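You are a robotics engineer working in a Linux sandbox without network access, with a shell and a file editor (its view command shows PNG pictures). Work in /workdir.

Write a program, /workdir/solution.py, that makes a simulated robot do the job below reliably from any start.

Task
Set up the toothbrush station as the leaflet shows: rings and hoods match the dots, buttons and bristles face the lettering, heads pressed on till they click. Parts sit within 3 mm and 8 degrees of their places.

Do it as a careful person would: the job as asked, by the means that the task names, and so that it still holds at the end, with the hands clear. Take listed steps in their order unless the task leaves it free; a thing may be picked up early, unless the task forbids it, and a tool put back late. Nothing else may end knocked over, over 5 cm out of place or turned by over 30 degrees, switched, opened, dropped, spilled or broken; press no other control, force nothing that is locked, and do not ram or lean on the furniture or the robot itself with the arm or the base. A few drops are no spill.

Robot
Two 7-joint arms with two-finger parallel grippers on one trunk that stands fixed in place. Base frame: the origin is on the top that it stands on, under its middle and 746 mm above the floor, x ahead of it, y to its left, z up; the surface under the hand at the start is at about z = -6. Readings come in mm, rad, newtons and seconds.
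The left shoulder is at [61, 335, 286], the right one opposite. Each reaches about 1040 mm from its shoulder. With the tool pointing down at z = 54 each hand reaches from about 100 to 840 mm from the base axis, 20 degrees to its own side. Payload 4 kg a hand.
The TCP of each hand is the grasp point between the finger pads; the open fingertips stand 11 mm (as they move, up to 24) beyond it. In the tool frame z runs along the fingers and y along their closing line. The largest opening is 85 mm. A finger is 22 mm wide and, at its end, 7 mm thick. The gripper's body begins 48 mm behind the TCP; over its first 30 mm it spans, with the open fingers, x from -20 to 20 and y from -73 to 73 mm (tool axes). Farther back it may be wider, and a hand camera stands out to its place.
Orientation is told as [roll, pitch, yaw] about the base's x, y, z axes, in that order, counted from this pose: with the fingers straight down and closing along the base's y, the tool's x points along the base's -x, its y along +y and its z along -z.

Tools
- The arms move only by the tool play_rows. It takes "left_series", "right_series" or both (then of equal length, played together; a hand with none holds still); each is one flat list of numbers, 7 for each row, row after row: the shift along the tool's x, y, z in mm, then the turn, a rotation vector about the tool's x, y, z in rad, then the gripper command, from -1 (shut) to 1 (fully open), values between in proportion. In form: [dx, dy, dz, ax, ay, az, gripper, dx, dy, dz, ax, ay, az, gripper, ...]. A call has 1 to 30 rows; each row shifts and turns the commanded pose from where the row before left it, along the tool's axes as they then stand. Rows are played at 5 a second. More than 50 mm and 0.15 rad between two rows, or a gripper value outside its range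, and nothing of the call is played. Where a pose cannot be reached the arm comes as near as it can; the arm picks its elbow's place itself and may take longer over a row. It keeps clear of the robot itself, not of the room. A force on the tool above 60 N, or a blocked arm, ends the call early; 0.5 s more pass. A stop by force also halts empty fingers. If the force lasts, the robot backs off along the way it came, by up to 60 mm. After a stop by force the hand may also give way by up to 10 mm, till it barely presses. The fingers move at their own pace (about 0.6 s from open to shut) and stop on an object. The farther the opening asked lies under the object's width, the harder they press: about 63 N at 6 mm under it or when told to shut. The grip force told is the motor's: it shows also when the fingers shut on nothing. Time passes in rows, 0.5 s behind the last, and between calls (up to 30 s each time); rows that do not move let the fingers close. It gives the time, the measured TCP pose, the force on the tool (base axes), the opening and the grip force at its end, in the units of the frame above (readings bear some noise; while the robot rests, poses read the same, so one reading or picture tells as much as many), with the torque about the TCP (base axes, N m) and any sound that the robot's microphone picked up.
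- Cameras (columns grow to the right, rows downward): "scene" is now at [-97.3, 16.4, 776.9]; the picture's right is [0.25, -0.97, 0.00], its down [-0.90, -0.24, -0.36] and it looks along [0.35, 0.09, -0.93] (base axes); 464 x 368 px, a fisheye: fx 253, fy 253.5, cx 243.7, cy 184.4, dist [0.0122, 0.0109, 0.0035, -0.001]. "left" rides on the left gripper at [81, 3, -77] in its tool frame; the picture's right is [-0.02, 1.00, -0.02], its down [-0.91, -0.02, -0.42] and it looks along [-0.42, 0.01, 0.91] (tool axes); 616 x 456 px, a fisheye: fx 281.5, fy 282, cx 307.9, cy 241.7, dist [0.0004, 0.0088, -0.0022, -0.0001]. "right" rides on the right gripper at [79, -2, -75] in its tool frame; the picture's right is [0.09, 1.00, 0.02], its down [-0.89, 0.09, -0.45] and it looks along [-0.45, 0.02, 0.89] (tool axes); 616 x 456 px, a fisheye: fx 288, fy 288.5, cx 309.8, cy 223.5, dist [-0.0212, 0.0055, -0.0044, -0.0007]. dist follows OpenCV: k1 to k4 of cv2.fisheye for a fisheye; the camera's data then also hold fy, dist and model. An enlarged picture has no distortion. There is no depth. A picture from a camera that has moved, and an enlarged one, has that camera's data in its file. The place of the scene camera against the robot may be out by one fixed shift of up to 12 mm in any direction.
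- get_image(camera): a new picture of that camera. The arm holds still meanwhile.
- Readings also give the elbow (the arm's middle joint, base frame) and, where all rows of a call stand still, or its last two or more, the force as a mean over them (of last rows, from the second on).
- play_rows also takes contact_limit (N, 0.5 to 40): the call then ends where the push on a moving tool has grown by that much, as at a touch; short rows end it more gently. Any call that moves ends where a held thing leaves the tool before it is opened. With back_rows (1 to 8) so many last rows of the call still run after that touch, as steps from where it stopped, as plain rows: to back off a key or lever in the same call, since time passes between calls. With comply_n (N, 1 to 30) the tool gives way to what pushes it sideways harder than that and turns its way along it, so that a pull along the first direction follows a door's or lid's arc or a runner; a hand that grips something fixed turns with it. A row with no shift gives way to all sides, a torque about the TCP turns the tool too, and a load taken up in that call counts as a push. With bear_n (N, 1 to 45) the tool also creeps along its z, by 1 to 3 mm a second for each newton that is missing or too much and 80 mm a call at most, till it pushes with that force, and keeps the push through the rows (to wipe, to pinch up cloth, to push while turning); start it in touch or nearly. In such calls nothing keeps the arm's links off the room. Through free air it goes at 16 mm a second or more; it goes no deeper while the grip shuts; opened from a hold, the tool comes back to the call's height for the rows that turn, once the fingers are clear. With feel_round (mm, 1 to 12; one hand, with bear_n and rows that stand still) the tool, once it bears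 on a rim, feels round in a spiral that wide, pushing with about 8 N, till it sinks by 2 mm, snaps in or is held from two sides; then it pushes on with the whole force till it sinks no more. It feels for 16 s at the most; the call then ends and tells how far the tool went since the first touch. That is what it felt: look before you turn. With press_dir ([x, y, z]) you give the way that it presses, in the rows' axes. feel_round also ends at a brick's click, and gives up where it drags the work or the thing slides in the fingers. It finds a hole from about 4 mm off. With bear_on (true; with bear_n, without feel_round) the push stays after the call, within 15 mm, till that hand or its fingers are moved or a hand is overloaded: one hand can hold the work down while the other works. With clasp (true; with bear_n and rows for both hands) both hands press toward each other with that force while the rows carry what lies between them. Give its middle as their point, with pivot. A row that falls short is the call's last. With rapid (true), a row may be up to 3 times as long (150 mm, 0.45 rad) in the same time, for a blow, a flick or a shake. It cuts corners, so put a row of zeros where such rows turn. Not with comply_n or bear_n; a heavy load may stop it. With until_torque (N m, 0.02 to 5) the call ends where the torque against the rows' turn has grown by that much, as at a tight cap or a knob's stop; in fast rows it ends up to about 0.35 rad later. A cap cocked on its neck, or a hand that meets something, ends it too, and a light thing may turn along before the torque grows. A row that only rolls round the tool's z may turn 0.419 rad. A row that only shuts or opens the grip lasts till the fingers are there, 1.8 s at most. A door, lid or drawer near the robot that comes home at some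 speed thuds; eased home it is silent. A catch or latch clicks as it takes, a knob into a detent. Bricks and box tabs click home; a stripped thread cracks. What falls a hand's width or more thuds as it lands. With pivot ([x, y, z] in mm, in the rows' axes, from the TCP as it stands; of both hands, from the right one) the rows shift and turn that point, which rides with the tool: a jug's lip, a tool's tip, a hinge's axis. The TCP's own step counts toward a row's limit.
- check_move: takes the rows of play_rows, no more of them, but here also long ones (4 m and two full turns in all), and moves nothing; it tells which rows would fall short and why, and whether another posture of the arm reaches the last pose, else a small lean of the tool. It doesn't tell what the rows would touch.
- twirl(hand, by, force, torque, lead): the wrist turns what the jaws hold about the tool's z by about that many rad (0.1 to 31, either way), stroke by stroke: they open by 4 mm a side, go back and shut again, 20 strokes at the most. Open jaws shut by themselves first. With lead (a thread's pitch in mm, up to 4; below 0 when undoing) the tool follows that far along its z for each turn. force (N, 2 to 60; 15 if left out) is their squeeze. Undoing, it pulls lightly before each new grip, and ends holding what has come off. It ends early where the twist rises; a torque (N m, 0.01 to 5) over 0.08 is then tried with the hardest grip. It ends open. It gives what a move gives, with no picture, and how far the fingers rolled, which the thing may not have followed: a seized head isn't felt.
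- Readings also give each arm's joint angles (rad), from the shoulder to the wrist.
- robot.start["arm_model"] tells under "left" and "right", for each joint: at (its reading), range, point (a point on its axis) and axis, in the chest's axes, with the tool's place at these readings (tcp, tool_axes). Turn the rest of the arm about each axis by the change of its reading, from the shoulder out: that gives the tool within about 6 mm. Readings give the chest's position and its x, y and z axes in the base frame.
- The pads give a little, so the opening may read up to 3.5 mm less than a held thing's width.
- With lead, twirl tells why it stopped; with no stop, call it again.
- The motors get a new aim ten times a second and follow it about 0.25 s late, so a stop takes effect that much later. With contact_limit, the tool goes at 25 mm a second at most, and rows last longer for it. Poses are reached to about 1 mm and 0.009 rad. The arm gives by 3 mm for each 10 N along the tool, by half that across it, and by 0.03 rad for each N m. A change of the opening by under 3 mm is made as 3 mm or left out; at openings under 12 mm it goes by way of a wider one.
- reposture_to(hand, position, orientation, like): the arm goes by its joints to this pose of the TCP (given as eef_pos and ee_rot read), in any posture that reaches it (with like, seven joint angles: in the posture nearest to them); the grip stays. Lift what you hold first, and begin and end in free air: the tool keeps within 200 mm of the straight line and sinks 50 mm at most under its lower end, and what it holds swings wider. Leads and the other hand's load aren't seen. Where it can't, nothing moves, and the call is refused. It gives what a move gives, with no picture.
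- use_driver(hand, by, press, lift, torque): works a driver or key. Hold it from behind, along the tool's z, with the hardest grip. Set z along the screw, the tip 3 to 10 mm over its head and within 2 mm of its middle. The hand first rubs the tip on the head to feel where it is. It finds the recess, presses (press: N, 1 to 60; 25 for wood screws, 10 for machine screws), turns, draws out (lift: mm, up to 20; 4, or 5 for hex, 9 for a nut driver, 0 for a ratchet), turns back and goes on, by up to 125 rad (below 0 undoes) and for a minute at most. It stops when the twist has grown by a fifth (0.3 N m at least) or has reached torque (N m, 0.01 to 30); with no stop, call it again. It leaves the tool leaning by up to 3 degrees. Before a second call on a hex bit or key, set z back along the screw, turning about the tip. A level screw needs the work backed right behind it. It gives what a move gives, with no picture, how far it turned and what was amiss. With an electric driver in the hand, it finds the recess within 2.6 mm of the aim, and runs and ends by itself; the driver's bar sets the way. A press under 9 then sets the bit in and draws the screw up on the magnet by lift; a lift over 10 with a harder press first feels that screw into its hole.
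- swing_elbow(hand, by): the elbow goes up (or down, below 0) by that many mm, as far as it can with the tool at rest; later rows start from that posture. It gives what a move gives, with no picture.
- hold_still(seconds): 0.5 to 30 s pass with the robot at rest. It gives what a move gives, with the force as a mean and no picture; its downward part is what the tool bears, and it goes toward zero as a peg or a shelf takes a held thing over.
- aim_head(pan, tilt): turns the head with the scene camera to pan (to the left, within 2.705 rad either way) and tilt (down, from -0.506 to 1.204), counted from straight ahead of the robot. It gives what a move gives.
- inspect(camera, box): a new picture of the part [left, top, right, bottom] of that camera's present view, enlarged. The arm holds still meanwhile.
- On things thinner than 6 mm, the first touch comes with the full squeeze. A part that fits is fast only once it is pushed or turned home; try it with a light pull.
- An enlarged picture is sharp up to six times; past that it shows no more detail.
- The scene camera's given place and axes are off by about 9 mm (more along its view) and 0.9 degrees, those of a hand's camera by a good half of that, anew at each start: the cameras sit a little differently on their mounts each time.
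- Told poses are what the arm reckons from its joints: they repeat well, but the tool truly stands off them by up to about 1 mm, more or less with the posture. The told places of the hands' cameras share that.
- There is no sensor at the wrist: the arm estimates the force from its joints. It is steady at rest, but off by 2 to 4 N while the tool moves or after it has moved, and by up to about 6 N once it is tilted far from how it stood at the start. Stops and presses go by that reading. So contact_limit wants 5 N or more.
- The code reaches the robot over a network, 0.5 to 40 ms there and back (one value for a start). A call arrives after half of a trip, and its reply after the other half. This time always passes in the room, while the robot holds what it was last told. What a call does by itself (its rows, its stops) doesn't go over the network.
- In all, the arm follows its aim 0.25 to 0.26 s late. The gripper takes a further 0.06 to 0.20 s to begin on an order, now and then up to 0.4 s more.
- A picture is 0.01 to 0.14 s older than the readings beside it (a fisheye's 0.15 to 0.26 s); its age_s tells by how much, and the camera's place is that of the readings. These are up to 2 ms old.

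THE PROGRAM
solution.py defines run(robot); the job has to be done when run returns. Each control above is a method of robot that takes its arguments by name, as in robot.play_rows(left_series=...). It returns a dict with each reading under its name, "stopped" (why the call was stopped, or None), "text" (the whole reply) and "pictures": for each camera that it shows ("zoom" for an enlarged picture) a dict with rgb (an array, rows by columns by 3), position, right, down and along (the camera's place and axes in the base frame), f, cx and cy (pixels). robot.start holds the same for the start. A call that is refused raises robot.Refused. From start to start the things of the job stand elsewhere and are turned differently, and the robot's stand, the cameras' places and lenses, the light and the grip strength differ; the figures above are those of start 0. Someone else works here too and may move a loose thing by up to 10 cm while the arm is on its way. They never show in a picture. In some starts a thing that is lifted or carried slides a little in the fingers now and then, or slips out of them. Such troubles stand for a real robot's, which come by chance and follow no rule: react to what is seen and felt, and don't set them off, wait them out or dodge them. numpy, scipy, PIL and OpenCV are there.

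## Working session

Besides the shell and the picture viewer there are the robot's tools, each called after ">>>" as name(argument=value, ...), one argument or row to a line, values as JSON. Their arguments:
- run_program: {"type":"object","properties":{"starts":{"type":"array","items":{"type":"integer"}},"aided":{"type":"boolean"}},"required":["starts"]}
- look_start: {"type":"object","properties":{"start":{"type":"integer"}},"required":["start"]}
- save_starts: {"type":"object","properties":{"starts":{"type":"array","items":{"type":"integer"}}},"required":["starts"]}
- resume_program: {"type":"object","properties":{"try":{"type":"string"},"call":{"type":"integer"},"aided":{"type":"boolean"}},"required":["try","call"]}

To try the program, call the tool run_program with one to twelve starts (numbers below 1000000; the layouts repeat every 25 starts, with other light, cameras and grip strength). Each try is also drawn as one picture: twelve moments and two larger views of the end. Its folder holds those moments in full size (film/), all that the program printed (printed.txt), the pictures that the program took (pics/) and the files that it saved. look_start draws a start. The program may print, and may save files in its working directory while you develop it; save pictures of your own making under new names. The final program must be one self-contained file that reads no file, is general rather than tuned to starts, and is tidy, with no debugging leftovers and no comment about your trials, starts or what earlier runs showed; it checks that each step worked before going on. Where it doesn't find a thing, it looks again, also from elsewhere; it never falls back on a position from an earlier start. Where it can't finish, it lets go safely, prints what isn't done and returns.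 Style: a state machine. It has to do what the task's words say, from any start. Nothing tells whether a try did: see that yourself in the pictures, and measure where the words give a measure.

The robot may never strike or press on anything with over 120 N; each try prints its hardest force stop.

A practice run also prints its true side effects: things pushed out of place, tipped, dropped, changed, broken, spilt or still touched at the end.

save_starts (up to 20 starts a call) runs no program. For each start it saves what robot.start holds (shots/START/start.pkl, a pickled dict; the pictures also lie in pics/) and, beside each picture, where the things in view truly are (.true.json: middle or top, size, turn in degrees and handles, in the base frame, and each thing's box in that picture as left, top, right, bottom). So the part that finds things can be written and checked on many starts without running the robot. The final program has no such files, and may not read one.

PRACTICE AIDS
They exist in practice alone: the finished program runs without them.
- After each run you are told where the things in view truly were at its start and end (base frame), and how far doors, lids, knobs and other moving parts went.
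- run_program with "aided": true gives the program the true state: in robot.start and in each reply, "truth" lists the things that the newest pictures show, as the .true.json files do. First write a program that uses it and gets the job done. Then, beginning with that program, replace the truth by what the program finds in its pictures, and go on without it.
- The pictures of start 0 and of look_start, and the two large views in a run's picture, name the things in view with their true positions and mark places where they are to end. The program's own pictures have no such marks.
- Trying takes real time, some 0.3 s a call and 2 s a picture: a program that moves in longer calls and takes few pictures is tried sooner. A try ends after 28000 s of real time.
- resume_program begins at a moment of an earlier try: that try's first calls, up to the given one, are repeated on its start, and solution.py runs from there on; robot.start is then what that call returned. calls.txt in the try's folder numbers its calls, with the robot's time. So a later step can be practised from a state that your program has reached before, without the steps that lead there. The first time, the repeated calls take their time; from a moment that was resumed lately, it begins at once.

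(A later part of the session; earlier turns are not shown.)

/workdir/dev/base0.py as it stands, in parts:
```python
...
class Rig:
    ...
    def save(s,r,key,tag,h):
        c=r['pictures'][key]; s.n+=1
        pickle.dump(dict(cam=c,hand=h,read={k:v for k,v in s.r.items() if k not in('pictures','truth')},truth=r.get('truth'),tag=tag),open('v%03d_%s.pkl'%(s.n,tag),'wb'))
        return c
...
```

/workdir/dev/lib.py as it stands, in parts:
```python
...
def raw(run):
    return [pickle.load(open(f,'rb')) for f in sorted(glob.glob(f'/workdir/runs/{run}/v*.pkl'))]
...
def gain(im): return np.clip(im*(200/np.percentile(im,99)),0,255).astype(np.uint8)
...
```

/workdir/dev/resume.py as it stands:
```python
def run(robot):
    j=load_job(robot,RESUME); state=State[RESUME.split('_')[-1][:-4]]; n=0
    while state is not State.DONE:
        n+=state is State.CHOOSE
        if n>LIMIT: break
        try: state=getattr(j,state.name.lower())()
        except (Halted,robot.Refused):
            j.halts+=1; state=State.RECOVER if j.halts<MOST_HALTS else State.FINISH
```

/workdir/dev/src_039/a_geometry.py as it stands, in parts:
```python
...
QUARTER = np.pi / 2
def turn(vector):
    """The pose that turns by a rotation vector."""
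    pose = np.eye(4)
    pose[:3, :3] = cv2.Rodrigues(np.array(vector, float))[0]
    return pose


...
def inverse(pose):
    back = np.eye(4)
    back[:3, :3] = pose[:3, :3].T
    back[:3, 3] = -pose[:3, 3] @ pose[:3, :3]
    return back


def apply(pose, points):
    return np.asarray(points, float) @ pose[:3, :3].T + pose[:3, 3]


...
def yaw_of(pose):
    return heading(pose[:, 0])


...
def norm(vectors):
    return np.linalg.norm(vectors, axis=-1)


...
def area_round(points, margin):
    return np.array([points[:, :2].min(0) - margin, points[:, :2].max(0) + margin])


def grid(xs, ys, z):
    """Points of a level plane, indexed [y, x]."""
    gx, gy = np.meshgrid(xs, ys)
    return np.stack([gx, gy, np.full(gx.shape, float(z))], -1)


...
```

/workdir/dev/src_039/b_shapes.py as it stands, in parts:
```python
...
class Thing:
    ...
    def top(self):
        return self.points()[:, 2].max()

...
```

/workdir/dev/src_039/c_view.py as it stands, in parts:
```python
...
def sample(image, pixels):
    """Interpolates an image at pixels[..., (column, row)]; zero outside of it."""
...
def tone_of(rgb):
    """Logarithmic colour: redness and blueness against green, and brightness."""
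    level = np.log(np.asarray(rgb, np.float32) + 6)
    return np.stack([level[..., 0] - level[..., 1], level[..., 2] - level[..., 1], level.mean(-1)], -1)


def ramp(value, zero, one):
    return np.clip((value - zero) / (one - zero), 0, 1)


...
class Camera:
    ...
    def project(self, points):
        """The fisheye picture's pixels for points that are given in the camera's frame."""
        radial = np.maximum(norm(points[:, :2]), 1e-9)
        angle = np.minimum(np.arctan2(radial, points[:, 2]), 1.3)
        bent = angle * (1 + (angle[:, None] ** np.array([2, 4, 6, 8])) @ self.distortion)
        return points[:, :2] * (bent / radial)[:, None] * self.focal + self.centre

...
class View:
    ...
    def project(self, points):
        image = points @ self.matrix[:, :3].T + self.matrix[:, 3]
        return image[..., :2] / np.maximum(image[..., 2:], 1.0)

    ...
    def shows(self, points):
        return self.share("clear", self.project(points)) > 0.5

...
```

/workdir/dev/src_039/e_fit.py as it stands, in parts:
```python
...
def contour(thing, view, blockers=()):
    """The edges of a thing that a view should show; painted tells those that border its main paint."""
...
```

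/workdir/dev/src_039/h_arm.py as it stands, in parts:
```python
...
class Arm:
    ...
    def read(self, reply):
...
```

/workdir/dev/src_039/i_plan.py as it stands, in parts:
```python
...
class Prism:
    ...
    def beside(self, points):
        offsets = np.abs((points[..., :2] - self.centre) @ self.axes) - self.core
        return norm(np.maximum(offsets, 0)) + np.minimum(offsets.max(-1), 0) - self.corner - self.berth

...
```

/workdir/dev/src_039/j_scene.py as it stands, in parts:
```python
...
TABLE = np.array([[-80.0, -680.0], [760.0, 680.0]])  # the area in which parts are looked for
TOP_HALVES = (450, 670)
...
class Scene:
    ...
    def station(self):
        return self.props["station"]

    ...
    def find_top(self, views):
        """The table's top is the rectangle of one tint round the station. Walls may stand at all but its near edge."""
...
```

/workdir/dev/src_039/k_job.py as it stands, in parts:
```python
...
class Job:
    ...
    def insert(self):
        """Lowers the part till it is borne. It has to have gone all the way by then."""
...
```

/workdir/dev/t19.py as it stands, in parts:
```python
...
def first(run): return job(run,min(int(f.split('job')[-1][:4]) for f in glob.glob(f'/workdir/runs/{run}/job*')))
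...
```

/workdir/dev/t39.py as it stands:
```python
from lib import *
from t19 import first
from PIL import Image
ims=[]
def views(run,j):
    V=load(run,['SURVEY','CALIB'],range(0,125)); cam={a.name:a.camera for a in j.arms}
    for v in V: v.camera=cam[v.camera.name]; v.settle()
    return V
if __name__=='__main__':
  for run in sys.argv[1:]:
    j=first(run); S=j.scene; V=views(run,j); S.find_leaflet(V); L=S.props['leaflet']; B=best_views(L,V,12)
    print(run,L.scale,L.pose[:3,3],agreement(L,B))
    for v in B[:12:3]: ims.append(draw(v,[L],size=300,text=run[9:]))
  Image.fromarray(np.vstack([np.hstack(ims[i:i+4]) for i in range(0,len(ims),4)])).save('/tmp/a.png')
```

>>> run_program(
  starts=[35,36,37,39],
)

```text
start 35: the program ran to its end; ended at 1392 s after 857 calls; force stops 0; side effects: none; picture: runs/039_start35/film.png
truly, at the start (base frame, mm): toothbrush handle middle [186.0, 301.0, 85.0], turned -118.0 degrees; red ring middle [453.0, -119.0, -1.0], turned 167.0 degrees; red hood middle [435.0, -411.0, 10.0], turned -40.0 degrees; toothbrush handle middle [189.0, 243.0, 85.0], turned -98.0 degrees; yellow ring middle [486.0, -411.0, -1.0], turned -61.0 degrees; yellow hood middle [235.0, -379.0, 10.0], turned 175.0 degrees; toothbrush handle middle [193.0, 184.0, 85.0], turned -164.0 degrees; green ring middle [432.0, -228.0, -1.0], turned 98.0 degrees; green hood middle [197.0, -54.0, 10.0], turned 149.0 degrees; toothbrush handle middle [196.0, 126.0, 85.0], turned -146.0 degrees; blue ring middle [646.0, -267.0, -1.0], turned -27.0 degrees; blue hood middle [227.0, -198.0, 10.0], turned 30.0 degrees; rinsing beaker middle [393.0, 287.0, 35.0], turned 75.0 degrees; rinsing beaker middle [566.0, 293.0, 35.0], turned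 67.0 degrees; floss tray middle [498.0, -312.0, 12.0], turned -86.0 degrees; sand timer middle [258.0, 342.0, 32.0], turned 130.0 degrees
truly, at the end (base frame, mm): toothbrush handle middle [367.0, 56.0, 91.0], turned -91.0 degrees; red ring middle [367.0, 56.0, 145.0], turned -90.0 degrees; red hood middle [362.0, 57.0, 219.0], turned 89.0 degrees; toothbrush handle middle [366.0, 5.0, 91.0], turned -91.0 degrees; yellow ring middle [365.0, 5.0, 145.0], turned -1.0 degrees; yellow hood middle [361.0, 5.0, 219.0], turned -92.0 degrees; toothbrush handle middle [366.0, -47.0, 91.0], turned -92.0 degrees; green ring middle [366.0, -47.0, 145.0], turned 126.0 degrees; green hood middle [362.0, -47.0, 219.0], turned 89.0 degrees; toothbrush handle middle [363.0, -100.0, 91.0], turned -92.0 degrees; blue ring middle [363.0, -100.0, 145.0], turned 18.0 degrees; blue hood middle [359.0, -101.0, 219.0], turned 89.0 degrees; rinsing beaker middle [335.0, -161.0, 48.0], turned 14.0 degrees; rinsing beaker middle [340.0, 119.0, 48.0], turned -40.0 degrees; floss tray middle [300.0, 12.0, 25.0], turned 89.0 degrees; sand timer middle [296.0, -95.0, 44.0], turned 69.0 degrees
The toothbrush station is set up.

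start 36: the program ran to its end; ended at 1042 s after 523 calls; force stops 0; side effects: none; picture: runs/039_start36/film.png
truly, at the start (base frame, mm): toothbrush handle middle [227.0, 442.0, 84.0], turned 140.0 degrees; red ring middle [412.0, -193.0, 1.0], turned -65.0 degrees; red hood middle [237.0, -490.0, 11.0], turned -89.0 degrees; toothbrush handle middle [220.0, 387.0, 83.0], turned 4.0 degrees; yellow ring middle [12.0, -209.0, 1.0], turned -45.0 degrees; yellow hood middle [484.0, -288.0, 11.0], turned -169.0 degrees; toothbrush handle middle [213.0, 331.0, 83.0], turned 74.0 degrees; green ring middle [158.0, -159.0, 1.0], turned -41.0 degrees; green hood middle [507.0, -244.0, 11.0], turned 117.0 degrees; toothbrush handle middle [207.0, 275.0, 86.0], turned 115.0 degrees; blue ring middle [65.0, -120.0, 1.0], turned 45.0 degrees; blue hood middle [182.0, -425.0, 11.0], turned 78.0 degrees; rinsing beaker middle [139.0, 195.0, 36.0], turned 26.0 degrees; rinsing beaker middle [420.0, 440.0, 36.0], turned 86.0 degrees; floss tray middle [465.0, -374.0, 14.0], turned -160.0 degrees; sand timer middle [146.0, 383.0, 33.0], turned -62.0 degrees
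truly, at the end (base frame, mm): toothbrush handle middle [227.0, 442.0, 84.0], turned 140.0 degrees; red ring middle [412.0, -193.0, 1.0], turned -65.0 degrees; red hood middle [237.0, -490.0, 11.0], turned -89.0 degrees; toothbrush handle middle [220.0, 387.0, 83.0], turned 4.0 degrees; yellow ring middle [12.0, -209.0, 1.0], turned -45.0 degrees; yellow hood middle [484.0, -288.0, 11.0], turned -169.0 degrees; toothbrush handle middle [213.0, 331.0, 83.0], turned 74.0 degrees; green ring middle [158.0, -159.0, 1.0], turned -41.0 degrees; green hood middle [507.0, -244.0, 11.0], turned 117.0 degrees; toothbrush handle middle [207.0, 275.0, 86.0], turned 115.0 degrees; blue ring middle [65.0, -120.0, 1.0], turned 45.0 degrees; blue hood middle [182.0, -425.0, 11.0], turned 78.0 degrees; rinsing beaker middle [139.0, 195.0, 36.0], turned 26.0 degrees; rinsing beaker middle [420.0, 440.0, 36.0], turned 86.0 degrees; floss tray middle [465.0, -374.0, 14.0], turned -160.0 degrees; sand timer middle [146.0, 383.0, 33.0], turned -62.0 degrees
Not in place: timer, tray, beaker, beaker, handle, handle, handle, handle, blue ring, green ring, yellow ring, red ring, head, head, head, head, blue hood, green hood, yellow hood, red hood

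start 37: the program ran to its end; ended at 3790 s after 1980 calls; force stops 1, the hardest at 98 N; side effects: none; picture: runs/039_start37/film.png
truly, at the start (base frame, mm): toothbrush handle middle [230.0, 492.0, 83.0], turned 90.0 degrees; red ring middle [568.0, -167.0, -2.0], turned 98.0 degrees; red hood middle [165.0, 16.0, 8.0], turned 50.0 degrees; toothbrush handle middle [250.0, 437.0, 83.0], turned 55.0 degrees; yellow ring middle [223.0, -312.0, -2.0], turned -38.0 degrees; yellow hood middle [488.0, -165.0, 8.0], turned 105.0 degrees; toothbrush handle middle [270.0, 383.0, 83.0], turned -63.0 degrees; green ring middle [176.0, -321.0, -2.0], turned -63.0 degrees; green hood middle [175.0, -222.0, 8.0], turned -167.0 degrees; toothbrush handle middle [290.0, 328.0, 83.0], turned 53.0 degrees; blue ring middle [409.0, 43.0, -2.0], turned 127.0 degrees; blue hood middle [155.0, -64.0, 8.0], turned -99.0 degrees; rinsing beaker middle [406.0, 374.0, 34.0], turned 20.0 degrees; rinsing beaker middle [503.0, 476.0, 34.0], turned 159.0 degrees; floss tray middle [518.0, -253.0, 11.0], turned -60.0 degrees; sand timer middle [137.0, 430.0, 31.0], turned -119.0 degrees
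truly, at the end (base frame, mm): toothbrush handle middle [322.0, 1.0, 89.0], turned -94.0 degrees; red ring middle [333.0, 156.0, 143.0], turned 129.0 degrees; red hood middle [328.0, 155.0, 217.0], turned 86.0 degrees; toothbrush handle middle [325.0, 52.0, 89.0], turned -93.0 degrees; yellow ring middle [328.0, 103.0, 143.0], turned -104.0 degrees; yellow hood middle [325.0, 105.0, 217.0], turned 87.0 degrees; toothbrush handle middle [333.0, 155.0, 89.0], turned -93.0 degrees; green ring middle [325.0, 52.0, 143.0], turned -142.0 degrees; green hood middle [321.0, 52.0, 217.0], turned -94.0 degrees; toothbrush handle middle [329.0, 104.0, 89.0], turned -94.0 degrees; blue ring middle [322.0, 1.0, 143.0], turned 135.0 degrees; blue hood middle [317.0, 0.0, 217.0], turned -94.0 degrees; rinsing beaker middle [290.0, -59.0, 46.0], turned -58.0 degrees; rinsing beaker middle [308.0, 221.0, 46.0], turned 126.0 degrees; floss tray middle [263.0, 114.0, 23.0], turned 86.0 degrees; sand timer middle [256.0, 8.0, 43.0], turned -47.0 degrees
The toothbrush station is set up.

start 39: the program ran to its end; ended at 1298 s after 848 calls; force stops 0; side effects: none; picture: runs/039_start39/film.png
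truly, at the start (base frame, mm): toothbrush handle middle [258.0, 431.0, 80.0], turned -34.0 degrees; red ring middle [256.0, -403.0, 2.0], turned -67.0 degrees; red hood middle [423.0, -205.0, 22.0], turned 78.0 degrees; toothbrush handle middle [280.0, 382.0, 80.0], turned 0.0 degrees; yellow ring middle [225.0, -21.0, 2.0], turned 36.0 degrees; yellow hood middle [442.0, -67.0, 11.0], turned -123.0 degrees; toothbrush handle middle [303.0, 334.0, 80.0], turned 23.0 degrees; green ring middle [163.0, -261.0, 2.0], turned -104.0 degrees; green hood middle [409.0, 46.0, 11.0], turned -88.0 degrees; toothbrush handle middle [325.0, 285.0, 80.0], turned 18.0 degrees; blue ring middle [214.0, -98.0, 2.0], turned 93.0 degrees; blue hood middle [561.0, -167.0, 11.0], turned -73.0 degrees; rinsing beaker middle [355.0, 521.0, 35.0], turned -46.0 degrees; rinsing beaker middle [431.0, 342.0, 35.0], turned -160.0 degrees; floss tray middle [550.0, -269.0, 14.0], turned -109.0 degrees; sand timer middle [452.0, 450.0, 32.0], turned -109.0 degrees
truly, at the end (base frame, mm): toothbrush handle middle [343.0, 30.0, 86.0], turned -82.0 degrees; red ring middle [328.0, 125.0, 136.0], turned 74.0 degrees; red hood middle [324.0, 125.0, 204.0], turned 98.0 degrees; toothbrush handle middle [328.0, 125.0, 86.0], turned -82.0 degrees; yellow ring middle [335.0, 78.0, 136.0], turned 75.0 degrees; yellow hood middle [331.0, 78.0, 204.0], turned -81.0 degrees; toothbrush handle middle [335.0, 78.0, 86.0], turned -82.0 degrees; green ring middle [343.0, 30.0, 136.0], turned 130.0 degrees; green hood middle [339.0, 30.0, 204.0], turned -82.0 degrees; toothbrush handle middle [349.0, -17.0, 86.0], turned -83.0 degrees; blue ring middle [349.0, -17.0, 136.0], turned 115.0 degrees; blue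 hood middle [345.0, -17.0, 204.0], turned 98.0 degrees; rinsing beaker middle [295.0, 178.0, 46.0], turned -113.0 degrees; rinsing beaker middle [332.0, -77.0, 46.0], turned 133.0 degrees; floss tray middle [274.0, 75.0, 25.0], turned -82.0 degrees; sand timer middle [287.0, -22.0, 43.0], turned -176.0 degrees
The toothbrush station is set up.
```

```bash
cd /workdir && python rep.py 039 2500; cat seg.sh calls.sh res.sh
```

```text
## 039_start35
approach>SEARCH#591; found head (381 -251 11 | 115/93); DET#708 head r29; insert>AIM#744; verify>INSPECT#765; wall 1690 cpu 163
## 039_start36
missing timer None []; missing tray None []; missing beaker None []; missing handle None []; missing ring green []; missing ring yellow []; missing head None []; missing hood green []; missing hood yellow []; choose>SURVEY#131x2; found handle (-74 -551 11 | 6/90); DET#505 handle r33; approach>SEARCH#509; wall 1402 cpu 429
## 039_start37
approach>SEARCH#172; found handle (164 449 -0 | 117/0); approach>SEARCH#219; found handle (205 409 -0 | 79/0); DET#286 handle l14; DET#363 handle l12; grasp>SEARCH#372; found handle (205 411 -0 | 133/0); DET#416 handle l18; approach>SEARCH#448; found timer (124 415 -6 | 0/0); EXC approach #461 Halted ['stops so far: 1, the hardest at 98 N', 'stopped in row 4 (left hand): the force on the tool passed its ; approach>SEARCH#632; found handle (251 327 5 | 8/20); DET#711 handle l20; DET#766 handle l33; approach>SEARCH#772; found handle (313 334 -0 | 147/0); approach>SEARCH#876; found handle (316 327 -0 | 143/0); grasp>SEARCH#948; found handle (282 375 113 | -1/148); approach>CHOOSE#1045; approach>SEARCH#1049; found handle (308 340 -0 | -162/0); DET#1165 handle l43; approach>SEARCH#1169; found handle (259 303 8 | 27/34); DET#1213 handle l24; verify>SEARCH#1237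; found handle (170 143 6 | 147/90); DET#1264 handle r28
SLIP lift#1316; found handle (252 -126 6 | -82/90); DET#1356 handle r27
SLIP lift#1410; found handle (249 -143 7 | 87/90)
SLIP lift#1460; found handle (267 -138 7 | -90/90)
SLIP lift#1510; found handle (279 -117 7 | -86/90); DET#1549 handle r25; DET#1596 handle r21; wall 3995 cpu 735
## 039_start39
DET#95 green hood r8; approach>SEARCH#170; found beaker (506 389 -2 | 0/0); approach>SEARCH#550; found yellow ring (225 -20 -2 | 0/0); approach>SEARCH#569; found yellow ring (225 -20 -2 | 0/0); wall 1573 cpu 130
#!/bin/bash
# seg.sh RUN FROM TO: state-level log
awk -v a=$2 -v b=$3 '{ if (match($0,/#[0-9]+/)) n=substr($0,RSTART+1,RLENGTH-1)+0; if (n>=a && n<=b) print }' /workdir/runs/$1/log.txt | grep -E '^( \*|==|!!|   look)|REFUSED' | sed -E 's/([0-9]\.[0-9])[0-9]+/\1/g; s/ +/ /g; s/^ look (#[0-9]+).*/\1/' | cut -c1-${4:-150} | awk '/^#/{printf "%s ",$0; next}1'
#!/bin/bash
# calls.sh RUN FROM TO
awk -v a=$2 -v b=$3 '{ if (match($0,/#[0-9]+/)) n=substr($0,RSTART+1,RLENGTH-1)+0; if (n>=a && n<=b) print }' /workdir/runs/$1/log.txt | grep -v '^     err' | grep -v '^ =' | cut -c1-${4:-200}
#!/bin/bash
# res.sh RUN CALL [number of CHOOSE states to run]
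cd /workdir; f=$(ls runs/$1/job$(printf %04d $2)_*.pkl | head -1); echo "RESUME='${f#runs/}'; LIMIT=${3:-999}" > /tmp/r.py; cat /tmp/r.py
python build.py /tmp/r.py dev/resume.py dev/hook.py; rm -f log.txt
```

```bash
cd /workdir && grep -E '^( =|!!|>>)' runs/039_start36/log.txt | cut -c1-170 | head -60
```

```text
>> PREPARE #0
>> SURVEY #5
>> CALIBRATE #66
>> FIND #98
 = leaflet (432.1 62.1 -3.8 | -87.7° lean 0.0°) 1.041 
 = board (304.9 -311.7 -3.8 | 93.9° lean 0.0°) [1.08 1.02 1.  ] 
 = blue hood (183.0 -425.3 -3.7 | 77.0° lean 0.0°)  
 = red hood (238.2 -491.5 -3.7 | 90.8° lean 0.0°)  
 = blue ring (183.4 -428.8 27.3 | -79.4° lean 54.8°)  
 = red ring (238.5 -497.5 34.3 | -4.8° lean 107.5°)  
!! missing timer None []
!! missing tray None []
!! missing beaker None []
!! missing handle None []
!! missing ring green []
!! missing ring yellow []
!! missing head None []
!! missing hood green []
!! missing hood yellow []
>> CHOOSE #131
!! choose -> SURVEY #131 None []
>> SURVEY #131
>> FIND #188
 = leaflet (432.1 63.1 -3.8 | -87.7° lean 0.0°) 1.041 
 = board (305.0 -311.7 -3.8 | 94.2° lean 0.0°) [1.08 1.02 1.  ] 
!! missing timer None []
!! missing tray None []
!! missing beaker None []
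!! missing handle None []
!! missing ring green []
!! missing ring yellow []
!! missing head None []
!! missing hood green []
!! missing hood yellow []
>> CHOOSE #202
!! choose -> SURVEY #202 None []
>> SURVEY #202
>> FIND #259
 = leaflet (431.9 63.3 -3.8 | -87.7° lean 0.0°) 1.041 
 = board (304.7 -312.0 -3.8 | 94.2° lean 0.0°) [1.07 1.02 1.  ] 
!! found handle (-74.2 -551.4 11.3 | 6.4° lean 90.0°)  
!! missing timer None []
!! missing tray None []
!! missing beaker None []
!! missing handle None []
!! missing ring green []
!! missing ring yellow []
!! missing head None []
!! missing hood green []
!! missing hood yellow []
>> CHOOSE #261
!! choose -> SURVEY #261 None []
>> SURVEY #261
>> FIND #319
 = leaflet (431.9 62.9 -3.8 | -87.7° lean 0.0°) 1.04 
 = board (305.1 -311.3 -3.8 | 94.0° lean 0.0°) [1.08 1.02 1.  ] 
!! missing timer None []
!! missing tray None []
!! missing beaker None []
!! missing handle None []
```

```bash
cd /workdir && cat src/j_scene.py; cat dev/lib.py
```

```text
# ---------------------------------------------------------------- what is where

TABLE = np.array([[-80.0, -680.0], [760.0, 680.0]])  # the area in which parts are looked for
TOP_HALVES = (450, 670)
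TRUNK = [lathe("foot", (-10, 50), (45, 50)), Solid("block", corners((-80, 50), (-35, 35), (45, 112))),
         Solid("mast", corners((-100, 25), (-25, 25), (112, 800)))]

Rated = collections.namedtuple("Rated", "rating thing")


class Scene:
    """The parts, and the props among which they stand: station, leaflet, board and rack."""

    def __init__(self, station, shoulders):
        self.robot = TRUNK + [lathe("arm", (-300, 55), (55, 55)).moved(shift(shoulder)) for shoulder in shoulders]
        self.props = {"station": station}
        self.parts = []
        self.vacated = []  # the places where parts have been missed
        self.table = station.pose[2, 3]
        self.top = Prism(corners(*TABLE.T, [self.table]))
        self.walls = []

    @property
    def station(self):
        return self.props["station"]

    def things(self, *but):
        return [thing for thing in (*self.props.values(), *self.parts) if thing not in but]

    def blockers(self, thing, *but):
        """The solids that may hide some of a thing."""
        near = [other for other in self.things(thing, *but) if other.top > thing.bottom + 1
                and norm(other.middle - thing.middle) < 2 * other.shape.radius + thing.shape.radius + 60]
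        return self.robot + [solid for other in near for solid in other.solids()]

    def prisms(self, *but):
        """The room that a hand has to keep out of."""
        prisms = [Prism(solid.points, 7) for solid in self.robot]
        for thing in self.things(*but):
            if thing.kind == "leaflet":
                prisms += [Prism(thing.point(corners((-210, 210), (y, 186), [38 + 1.73 * y])), 6)
                           for y in range(0, 150, 19)]
            else:
                prisms += [Prism(solid.points) for solid in thing.solids()]
        return prisms

    def courses(self, start, goal):
        """Points to go by from a start to a goal: none, or such that lead along the station's front or back."""
        (start_x, *_), (goal_x, *_) = apply(inverse(self.station.pose), [start, goal])
        yield ()
        for y in (-110, 115):
            via = apply(self.station.pose, [(np.clip(start_x, -215, 215), y, 0), (goal_x, y, 0)])
            yield from (via, via[1:])

    def risk(self, poses, body):
        """How bad a way is for a load: its length, with more weight where it is high or above an awkward place."""
        spots = np.array(poses)[:, :3, 3]
        posts = [Prism(solid.points) for solid in self.robot] + self.walls
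        props = [Prism(self.props[kind].points()) for kind in self.props.keys() & {"station", "leaflet"}]
        room = np.min([post.beside(spots) - 40 for post in posts] + [prop.beside(spots) for prop in props], 0)
        weights = 0.1 + spots[:, 2] / 1000 + ramp(room, 50, 0)
        grazes = any(post.gap(apply(pose, body)) < 12 for pose in poses[1:-1] for post in posts)
        return norm(np.diff(spots, axis=0)) @ weights[1:] + 1000 * grazes

    def relief(self, points, *but):
        """The heights of what lies under points, wells and open vessels included."""
        heights = np.full(points.shape[:-1], self.table)
        for thing in self.things(*but):
            for prism in (Prism(solid.points, -1.5) for solid in thing.solids()):
                inside = prism.beside(points)
                tops = np.where(inside < 0, prism.top, self.table)
                if thing.kind in ("tray", "beaker") and lean_of(thing.pose) < 0.3:
                    tops[inside < -1] = thing.bottom + 2
                for rim, _ in thing.shape.marks[-len(WELLS):] if thing.kind in ("station", "rack") else ():
                    tops[Prism(apply(thing.pose, rim), 1.5).beside(points) < 0] -= 21 * thing.scale
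                heights = np.maximum(heights, tops)
        return heights

    def find_top(self, views):
        """The table's top is the rectangle of one tint round the station. Walls may stand at all but its near edge."""
        step, area = 10.0, area_round(TABLE, 350)
        plane = grid(*(np.arange(low, high, step) for low, high in area.T), self.table)
        tints = np.array([(tone_of(sample(view.rgb, view.project(plane))) - view.camera.white)[..., :2] for view in views])
        seen = np.array([view.shows(plane) for view in views])
        own = np.median(tints[seen & (norm(plane - self.station.middle) < 450)], 0)
        votes = np.float32((ramp(norm(tints - own), 0.14, 0.02) * seen).sum(0) / (seen.sum(0) + 0.1))
        turns = [turn(Z * yaw) for yaw in np.arange(-0.6, 0.6, 0.01)]
        scores = np.array([cv2.blur(sample(votes, (apply(turned, plane)[..., :2] - area[0]) / step),
                                    [round(2 * half / step) for half in TOP_HALVES]) for turned in turns])
        which, *cell = np.unravel_index(scores.argmax(), scores.shape)
        pose, (x, y) = turns[which] @ shift(plane[tuple(cell)] - (X + Y) * step / 2), TOP_HALVES
        self.top, *self.walls = (Prism(apply(pose, corners(xs, ys, [800]))) for xs, ys in (
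            ((-x, x), (-y, y)), ((x, 2 * x), (-y, y)), ((-x, x), (y, 2 * y)), ((-x, x), (-y, -2 * y))))

    def find_leaflet(self, views):
        """The leaflet stands beyond the station."""
        model = resting(Thing("leaflet", 1.0, np.eye(4)), -Z)
        guesses = [model.at(shift(place) @ model.pose) for place in self.station.point(corners((-270, -90, 90, 270), (240, 400), [0]))]
        rough, standout = max((close_in(guess, best_views(guess, views, 12), period=2 * np.pi) for guess in guesses),
                              key=lambda found: found[1])
        if standout > 0.35:
            views = best_views(rough, views, 12)
            sizes = [rough.grown(share).at(rough.pose @ shift(X * share * end))
                     for share in (0, -0.04, 0.04, -0.08, 0.08, -0.12, 0.12) for end in (-210, 210)]
            self.props["leaflet"] = max((fit(size, views, (5, 5, 0, 0, 0, 0.05), reach=6) for size in sizes),
                                        key=lambda leaflet: agreement(leaflet, views)[0])

    def find_board(self, views):
        """The board is the wooden rectangle of about its size."""
        step, size = 2.0, np.ptp(SHAPES["board"].points, axis=0)
        wood = (coverage("wood", views, TABLE, step, [self.table + size[2]]) > 0.4).astype(np.uint8)
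        for operation, cells in ((cv2.MORPH_OPEN, 3), (cv2.MORPH_CLOSE, 21), (cv2.MORPH_OPEN, 41)):
            wood = cv2.morphologyEx(wood, operation, cv2.getStructuringElement(cv2.MORPH_ELLIPSE, (cells, cells)))
        for border in cv2.findContours(wood, cv2.RETR_EXTERNAL, cv2.CHAIN_APPROX_NONE)[0]:
            centre, sides, angle = cv2.minAreaRect(border)
            scale = np.r_[max(sides) * step, min(sides) * step, size[2]] / size
            if np.abs(scale - 1).max() < 0.25:
                yaw = np.radians(angle) + QUARTER * (sides[0] < sides[1])
                self.props["board"] = Thing("board", scale, standing((*(TABLE[0] + step * np.array(centre)), self.table), yaw))

    def find_rack(self, handle, views):
        """Finds the rack round a handle that stands in it. If it has turned, so have the other handles."""
        foot, old = handle.pose[:3, 3], self.rack_of(handle)
        model = Thing("rack", self.station.scale, np.eye(4))
        sockets = [apply(inverse(old.pose), foot)] if old else model.point(RACK_SOCKETS[:2])
        yaws = yaw_of(old.pose) + np.arange(-1, 1, 0.05) if old else np.arange(0, 2 * np.pi, 0.05)
        guesses = [model.at(at_height(standing(foot, yaw) @ shift(-socket), self.table)) for socket in sockets for yaw in yaws]
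        views = best_views(handle, views, 6, self.robot)
        standouts = np.array([contrast(guess, views, np.zeros((1, 3)), 4)[0] for guess in guesses])
        if standouts.max() > 0.25:
            rack = fit(guesses[standouts.argmax()], views, (2, 2, 0, 0, 0, 0.03), self.blockers(handle, old) + handle.solids())
            for part in self.parts if old else ():
                if part is not handle and self.rack_of(part):
                    part.pose = rack.pose @ inverse(old.pose) @ part.pose
            self.props["rack"] = rack

    def floors(self, model, area):
        """Where a part may rest: (height, area, test of a place) for the table and the top of each prop."""
        tops = {kind: Prism(prop.points()) for kind, prop in self.props.items()}
        yield self.table, area, lambda place: all(top.beside(place) > -8 for top in tops.values())
        if model.kind == "handle" and lean_of(model.pose) < 0.1:
            yield self.table + RACK_SOCKETS[0, 2] * model.scale, area, lambda place: tops["station"].beside(place) > 0
        for kind in tops.keys() - {"leaflet"}:
            within = np.clip(area_round(self.props[kind].points(), 25), *area)
            if np.ptp(within, axis=0).min() > 20:
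                yield tops[kind].top, within, lambda place, top=tops[kind]: top.beside(place) < 10

    def flat_guesses(self, model, count, views, area, sides):
        """Where a part may lie on one of these sides."""
        for side in sides:
            model = resting(model, side)
            period = 2 * np.pi / (SYMMETRY[model.kind] if side[2] else 1)
            for z, within, bears in self.floors(model, area):
                things = (model.at(shift(place + Z * z) @ model.pose) for place in blobs(model, views, within, z) if bears(place))
                for thing in itertools.islice(itertools.filterfalse(self.taken, things), count + 6):
                    thing, standout = close_in(thing, best_views(thing, views, 5, self.robot), self.blockers(thing), period)
                    if standout > 0.15:
                        yield thing

    def appraise(self, thing, views, spread):
        """A guess fitted to the views, and how well they bear it out. Each earlier miss at its place counts against it."""
        views, blockers = best_views(thing, views, 5, self.robot), self.blockers(thing)
        thing = fit(thing, views, spread, blockers, reach=2 * spread[2] + 1.5)
        edges, standout = agreement(thing, views, blockers)[0], contrast(thing, views, np.zeros((1, 3)), 1.2, blockers)[0]
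        if thing.kind == "tray":
            standout *= 0.7 + 0.1 * thing.pose[2, 2]
        return Rated(edges + standout / 2 - 0.1 * max(self.misses_at(thing) - 1, 0), thing)

    def rate(self, guesses, views, spread):
        """Appraises guesses. The best one, if it leaves doubt, is nudged about for a better fit."""
        rated = [self.appraise(guess, views, spread) for guess in guesses if not self.taken(guess)]
        for nudge in SCATTER[1:, :6] * spread if rated else ():
            rating, thing = max(rated, key=lambda entry: entry.rating)
            if 0.4 < rating < 1:
                change = shift(thing.middle + nudge[:3] * thing.shape.radius / 25) @ turn(nudge[3:] / 3) @ shift(-thing.middle)
                rated.append(self.appraise(thing.at(change @ thing.pose), views, spread))
        return rated

    def misses_at(self, thing):
        return sum(norm(thing.middle - spot) < 12 for spot in self.vacated)

    def adopt(self, rated, count, least, views):
        """Adds up to count of the best rated things to the parts, and returns them."""
        found = []
        for rating, thing in sorted(rated, key=lambda entry: -entry.rating):
            if len(found) < count and rating > least and not self.taken(thing):
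                thing.pose = oriented(thing, best_views(thing, views, 10, self.robot), self.blockers(thing)).pose
                found.append(thing)
                self.parts.append(thing)
        return found

    def leads(self, rated):
        """The best of the rated things, at two places at most, that are worth a closer look."""
        things = []
        for rating, thing in sorted(rated, key=lambda entry: -entry.rating):
            if rating > 0.5 and all(norm(thing.middle - other.middle) > 80 for other in things) and not self.taken(thing):
                things.append(thing)
        return things[:2]

    def free_poses(self, part, sides):
        """Poses of a part resting on these sides, at a few places on the table with room round them."""
        plane = grid(np.arange(150, 500, 20), np.arange(-460, 400, 20), self.table)
        room = np.min([prism.beside(plane) - min(prism.top, 300) / 6 for prism in self.prisms(part) + self.walls], 0)
        rests = [resting(part, side).pose for side in sides]
        return [standing(plane[index], yaw) @ rest for index in peaks(room, 5, 25, 5) for rest in rests
                for yaw in np.arange(0, 6.2 / (SYMMETRY[part.kind] if abs(rest[2, 2]) > 0.9 else 1), np.pi / 6)]

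    def taken(self, thing):
        """Whether a thing's place is off the table, or filled by a known part, a prop or the robot."""
        solids = self.robot + [solid for part in self.parts for solid in part.solids()]
        return (self.top.beside(thing.middle) > -20 or any(norm(part.middle - thing.middle) < 13 for part in self.parts)
                or self.relief(thing.middle[None], self.props.get("leaflet"), *self.parts)[0] > thing.middle[2]
                or any(solid.holds(thing.middle, 3) for solid in solids))

    def rack_of(self, part):
        """The rack, if this part stands in it."""
        rack = self.props.get("rack")
        return rack if rack and Prism(rack.points()).gap(part.point([(0, 0, 5)])) < 0 else None

    def rack_rose(self, views, handle, rise):
        """Whether views show that the rack came along with a handle that was raised so far."""
        rack, foot = self.props["rack"], handle.pose[:3, 3]
        ends = rack.point([(-112, 0, 0), (112, 0, 0)])
        hinge = ends[norm(ends - foot).argmax()]
        tipped = shift(hinge) @ turn(np.cross(foot - hinge, Z) * rise / norm(foot - hinge) ** 2) @ shift(-hinge)
        blockers = self.blockers(rack) + [solid for view in views for solid in view.screens]
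        guesses = [close_in(rack.at(change @ rack.pose), views, blockers)[0] for change in (np.eye(4), tipped, shift(Z * rise))]
        seen = best_fit([rack, *guesses], views, (2, 2, 1, 0.02, 0.01, 0.03), blockers, shift(foot))
        return (apply(seen.pose @ inverse(rack.pose), foot) - foot)[2] > rise / 2

    def in_sight(self, thing, view):
        """The share of a thing's contour that other things leave open to a view."""
        return len(contour(thing, view, self.blockers(thing)).points) / (len(contour(thing, view).points) + 1)

    def track(self, thing, views, spread):
        """Fits a thing anew if the last view that can show it has it about there. Returns False if it hasn't."""
        views = [view for view in views if self.in_sight(thing, view) > 0.3]
        if not views:
            return True
        blockers = self.blockers(thing)
        found = best_fit([thing, close_in(thing, views, blockers)[0]], views, spread, blockers)
        edges, paint = agreement(found, views[-1:], blockers)
        there = edges > 0.5 and paint > 0.15
        if there:
            thing.pose = found.pose
        return there

    def gone(self, thing, view):
        """Whether a view shows a thing's place clearly, and empty."""
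        if view.shows(thing.points()).mean() < 0.9 or self.in_sight(thing, view) < 0.7:
            return False
        blockers = self.blockers(thing)
        edges, paint = agreement(fit(thing, [view], ON_SUPPORT, blockers), [view], blockers)
        return edges + paint / 2 < 0.35
import glob,pickle,sys,time
sys.path.insert(0,'/workdir/dev')
for _f in sorted(glob.glob('/workdir/src/*.py')): exec(compile(open(_f).read(),_f,'exec'))
from pk import montage
np.set_printoptions(precision=2,suppress=True,linewidth=200)
def raw(run):
    return [pickle.load(open(f,'rb')) for f in sorted(glob.glob(f'/workdir/runs/{run}/v*.pkl'))]
def survey(i):
    V=raw(f'007_start{i}')[:36]; cams={}
    for v in V:
        if 'dist' in v['cam']: cams.setdefault(v['hand'],Camera(v['hand'],v['cam']))
    views=[]
    for v in V:
        if 'dist' not in v['cam']:
            w=View(cams[v['hand']],v['cam']); w.tag=v['tag']; w.read=v['read']; views.append(w)
    truth={}
    for v in V:
        for t in v['truth']: truth[(t['name'],tuple(np.round(np.array(t['centre'])/6)))]=t
    T=[]
    for t in truth.values():
        if not any(u['name']==t['name'] and norm(np.array(u['centre'])-t['centre'])<4 for u in T): T.append(t)
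    return cams,views,T
_C={}
def load(run,tags=None,nums=None):
    out=[]
    for f in sorted(glob.glob(f'/workdir/runs/{run}/v*.pkl')):
        n=int(f[-8:-4])
        if nums is not None and n not in nums: continue
        d=pickle.load(open(f,'rb'))
        if tags is not None and not any(t in d['tag'] for t in tags): continue
        d['cam']['rgb']=cv2.imdecode(d['cam']['rgb'],1)
        c=Camera.__new__(Camera); c.name=d['hand']; c.correction=d['correction']; c.white=d['white']; c.bias=d.get('bias',np.zeros(3))
        v=View(c,d['cam'],[s.moved(d['pose']) for s in (PALM,*finger_solids(round(d['opening'])))]); v.raw=d['cam']['rgb']; v.tag=d['tag']; v.number=n; v.truth=d['truth']; v.tool=d['pose']; v.opening=d['opening']; out.append(v)
    return out
def label(im,t):
    im=np.ascontiguousarray(im); cv2.putText(im,t,(5,24),0,0.8,(255,255,0),2); return im
def gain(im): return np.clip(im*(200/np.percentile(im,99)),0,255).astype(np.uint8)
def draw(v,things,blockers=(),crop=None,size=300,text=''):
    im=gain(v.raw); k=1; o=np.zeros(2)
    if crop is not None:
        u=v.project(crop); c=(u.min(0)+u.max(0))/2; h=np.ptp(u,axis=0).max()*0.6+6; k=size/(2*h); o=c-h
    else: k=size/im.shape[0]
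    im=cv2.warpAffine(v.raw,np.array([[k,0,-o[0]*k],[0,k,-o[1]*k]]),(size,size),flags=cv2.INTER_LINEAR); im=gain(im)
    for t in things:
        e=contour(t,v,blockers)
        for u,p in zip((v.project(e.points)-o)*k,e.painted): cv2.circle(im,tuple((u*8).round().astype(int).tolist()),6,(255,0,255) if p else(0,255,255),-1,cv2.LINE_AA,3)
    cv2.putText(im,text,(3,14),0,0.45,(255,255,0),1); return im
def tpose(t): return standing([t['centre'][0],t['centre'][1],t['foot_top_z'][0]],np.radians(t['yaw']))@shift((0,1.75*('head' in t['name']),0))
def tthing(t,s):
    w=t['name'].split(); return Thing(w[-1],s,tpose(t),w[0] if w[-1] in('ring','hood') else None)
def tri(obs):
    A=np.zeros((3,3)); b=np.zeros(3)
    for v,u in obs:
        d=unit(v.pose[:3,:3]@np.r_[(np.array(u)-v.centre)/v.focal,1]); M=np.eye(3)-np.outer(d,d); A+=M; b+=M@v.eye
    return np.linalg.solve(A,b)
def onz(v,u,z):
    d=v.pose[:3,:3]@np.r_[(np.array(u)-v.centre)/v.focal,1]; return v.eye+d*(z-v.eye[2])/d[2]
class _U(pickle.Unpickler):
    def persistent_load(s,n): return globals()[n]
Scene.vacated=[]; Scene.walls=[]; Scene.top=Prism(corners(*TABLE.T,[0]))
def job(run,n): return _U(open(glob.glob(f'/workdir/runs/{run}/job{n:04d}_*.pkl')[0],'rb')).load()
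```

```bash
cd /workdir/dev && cat > t44.py <<'EOF'
from t39 import *
import matplotlib; matplotlib.use('Agg'); import matplotlib.pyplot as plt
runs=sys.argv[1:]
fig,ax=plt.subplots(len(runs),3,figsize=(12,3.6*len(runs)),squeeze=False)
for a,run in zip(ax,runs):
    j=first(run); S=j.scene; V=views(run,j); S.find_top(V)
    step, area = 10.0, area_round(TABLE, 350)
    plane = grid(*(np.arange(low, high, step) for low, high in area.T), S.table)
    cols=np.array([sample(v.raw.astype(np.float32), v.project(plane)) for v in V])
    tints = np.array([(tone_of(sample(view.rgb, view.project(plane))) - view.camera.white)[..., :2] for view in V])
    seen = np.array([view.shows(plane) for view in V])
    own = np.median(tints[seen & (norm(plane - S.station.middle) < 450)], 0)
    votes = np.float32((ramp(norm(tints - own), 0.14, 0.02) * seen).sum(0) / (seen.sum(0) + 0.1))
    cols[~seen]=np.nan; mos=np.nan_to_num(np.nanmedian(cols,0))
    ext=[area[0,1],area[1,1],area[0,0],area[1,0]]
    print(run,own,S.top.centre,plane.shape)
    tr=(lambda m:m) if plane[1,0,0]!=plane[0,0,0] else (lambda m:np.swapaxes(m,0,1))
    for b,im in zip(a,(gain(mos),votes,seen.sum(0))):
        b.imshow(tr(im),origin='lower',extent=ext); b.invert_xaxis()
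        b.contour(plane[...,1],plane[...,0],S.top.beside(plane),[0],colors='r')
plt.tight_layout(); plt.savefig('/tmp/a.png',dpi=90)
EOF
python t44.py 039_start36 038_start11 2>&1 | grep -v Warn
```

```text
Traceback (most recent call last):
  File "/workdir/dev/t44.py", line 2, in <module>
    import matplotlib; matplotlib.use('Agg'); import matplotlib.pyplot as plt
    ^^^^^^^^^^^^^^^^^
ModuleNotFoundError: No module named 'matplotlib'
```

View /tmp/a.png

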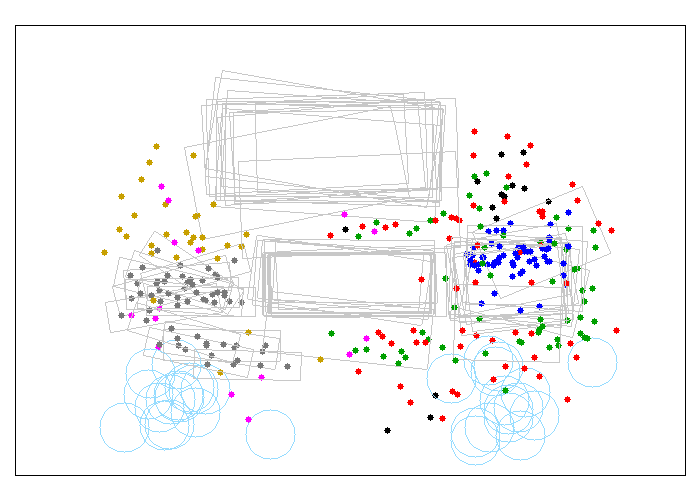

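```bash
cd /workdir/dev && cat > t44.py <<'EOF'
from t39 import *
import warnings; warnings.simplefilter('ignore')
rows=[]
for run in sys.argv[1:]:
    j=first(run); S=j.scene; V=views(run,j); V=[v for v in V if 'SURVEY' in v.tag or 'CALIB' in v.tag]; S.find_top(V)
    step, area = 10.0, area_round(TABLE, 350)
    plane = grid(*(np.arange(low, high, step) for low, high in area.T), S.table)
    cols=np.array([sample(v.raw.astype(np.float32), v.project(plane)) for v in V])
    tints = np.array([(tone_of(sample(view.rgb, view.project(plane))) - view.camera.white)[..., :2] for view in V])
    seen = np.array([view.shows(plane) for view in V])
    own = np.median(tints[seen & (norm(plane - S.station.middle) < 450)], 0)
    votes = np.float32((ramp(norm(tints - own), 0.14, 0.02) * seen).sum(0) / (seen.sum(0) + 0.1))
    cols[~seen]=np.nan; mos=gain(np.nan_to_num(np.nanmedian(cols,0)))
    print(run,own,S.top.centre,plane.shape,plane[0,0],plane[1,0])
    ims=[mos,np.uint8(np.dstack([votes]*3)*255)]
    edge=np.abs(S.top.beside(plane))<6
    for im in ims: im[edge]=(255,0,0)
    rows.append(np.hstack([cv2.resize(im,None,fx=2,fy=2) for im in ims]))
rows+= [rows[0]*0]*(len(rows)%2)
Image.fromarray(np.vstack([np.hstack(rows[i:i+2]) for i in range(0,len(rows),2)])).save('/tmp/a.png')
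EOF
python t44.py 039_start36 038_start11 2>&1 | grep -v Warn
```

```text
039_start36 [-0.04  0.01] [  214.37 -1102.04] (206, 154, 3) [ -430.   -1030.      -3.83] [ -430.   -1020.      -3.83]
038_start11 [-0.04  0.05] [325.78  10.83] (206, 154, 3) [ -430.   -1030.      -3.93] [ -430.   -1020.      -3.93]
```

View /tmp/a.png

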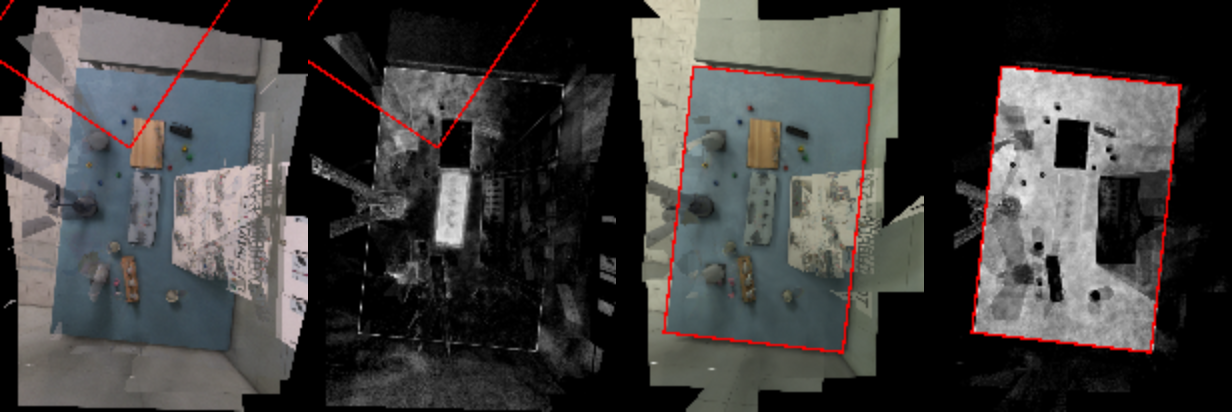

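```bash
cd /workdir && cat dev/ed.py && grep -n "def tone_of" -A12 src/c_view.py && grep -n "def ramp" -A4 src/a_geometry.py && grep -n "def grid" -A5 src/*.py && python - <<'EOF'
import sys; sys.path.insert(0,'dev')
from ed import *
s=open('src/j_scene.py').read()
a=s.index('    def find_top'); b=s.index('        which, *cell')
s=s[:a]+'''    def find_top(self, views):
        """The table's top is the rectangle of the commonest tint round the station. Walls may stand at all but its near edge."""
        step, area = 10.0, area_round(TABLE, 350)
        plane = grid(*(np.arange(low, high, step) for low, high in area.T), self.table)
        tints = np.array([(tone_of(sample(view.rgb, view.project(plane))) - view.camera.white)[..., :2] for view in views])
        shares = np.array([view.shows(plane) for view in views], float)
        shares /= shares.sum(0) + 0.1
        near = norm(plane - self.station.middle) < 520
        counts, (edges, _) = np.histogramdd(tints[:, near].reshape(-1, 2), 200, [(-1, 1)] * 2, weights=shares[:, near].ravel())
        own = edges[list(np.unravel_index(cv2.GaussianBlur(counts, None, 4).argmax(), counts.shape))]
        votes = np.float32((ramp(norm(tints - own), 0.14, 0.02) * shares).sum(0))
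        turns = [turn(Z * yaw) for yaw in np.arange(-0.6, 0.6, 0.01)]
        scores = np.array([cv2.blur(sample(votes, (apply(turned, plane)[..., :2] - area[0]) / step),
                                    [round(2 * half / step) for half in TOP_HALVES])
                           * (norm(apply(turned, plane) - self.station.middle) < 130) for turned in turns])
'''+s[b:]
open('src/j_scene.py','w').write(s)
EOF
cd dev && cat > t45.py <<'EOF'
from t39 import *
for run in sys.argv[1:]:
    try: j=first(run)
    except Exception as e: continue
    S=j.scene; V=views(run,j); t=time.time(); S.find_top(V)
    c=np.r_[S.top.centre,0]; w=np.r_[S.walls[0].centre,0]-c
    print(run,'centre in station',apply(inverse(S.station.pose),c)[:2].round(),'yaw %.0f'%np.degrees(np.arctan2(w[1],w[0])-yaw_of(S.station.pose)-QUARTER),'%.1fs'%(time.time()-t),flush=True)
EOF
R=$(ls ../runs | grep -E '^03[4-9]'); A=$(echo "$R" | awk 'NR%2'); B=$(echo "$R" | awk 'NR%2==0'); (python t45.py $A > /tmp/d1.txt 2>&1 & python t45.py $B > /tmp/d2.txt 2>&1; wait); cat /tmp/d1.txt /tmp/d2.txt | sed 's/centre in station//; s/_start/:/' | sort | paste - - 
```

```text
def sub(f,a,b):
    f='/workdir/'+f; s=open(f).read(); assert s.count(a)==1,(f,a,s.count(a)); open(f,'w').write(s.replace(a,b))
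def between(f,a,b,new):
    f='/workdir/'+f; s=open(f).read(); i=s.index(a); j=s.index(b,i) if b else len(s); open(f,'w').write(s[:i]+new+s[j:])
22:def tone_of(rgb):
23-    """Logarithmic colour: redness and blueness against green, and brightness."""
24-    level = np.log(np.asarray(rgb, np.float32) + 6)
25-    return np.stack([level[..., 0] - level[..., 1], level[..., 2] - level[..., 1], level.mean(-1)], -1)
26-
27-
28-def ramp(value, zero, one):
29-    return np.clip((value - zero) / (one - zero), 0, 1)
30-
31-
32-def likenesses(tone):
33-    """For each paint, how much tones look like it. They are counted from the tone of the station's top."""
34-    red, blue, light = cv2.split(tone)
034:25  [-17.  71.] yaw -0 1.7s	034:26  [ 3. 68.] yaw -0 1.6s
034:27  [ 4. 65.] yaw 0 1.4s	034:28  [-9. 49.] yaw 4 1.3s
034:29  [-1. 66.] yaw -0 1.3s	034:31  [-5. 69.] yaw -0 1.3s
034:32  [-134.  857.] yaw -2 1.3s	034:34  [ 1. 60.] yaw -0 1.4s
035:25  [-16.  71.] yaw -0 1.3s	035:27  [ 4. 65.] yaw 0 1.3s
035:28  [-9. 49.] yaw 4 1.3s	035:30  [-1. 68.] yaw -0 1.3s
036:51  [ 3. 68.] yaw -0 1.3s	036:53  [-9. 50.] yaw 3 1.3s
036:54  [-1. 66.] yaw -0 1.5s	036:56  [ 2. 59.] yaw 0 1.4s
036:57  [-14. 160.] yaw 6 1.5s	036:58  [-11.  56.] yaw -2 1.4s
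036:59  [ 1. 70.] yaw -0 1.4s	037:50  [-17.  70.] yaw -0 1.6s
037:52  [ 4. 65.] yaw 0 1.5s	037:55  [-2. 69.] yaw -0 1.5s
037:59  [ 1. 70.] yaw -0 1.3s	037:78  [-8. 50.] yaw 3 1.4s
037:81  [ 1. 68.] yaw 0 1.3s	038:10  [ 9. 61.] yaw 5 1.4s
038:11  [ 1. 43.] yaw 0 1.3s	038:12  [12. 63.] yaw 8 1.4s
038:13  [13. 54.] yaw 5 1.3s	038:14  [ 2. 68.] yaw -0 1.4s
039:35  [ 3. 60.] yaw 4 1.3s	039:36  [1095. -186.] yaw 28 1.5s
039:37  [12. 64.] yaw 9 1.4s	039:39  [-1. 68.] yaw 0 1.3s
```

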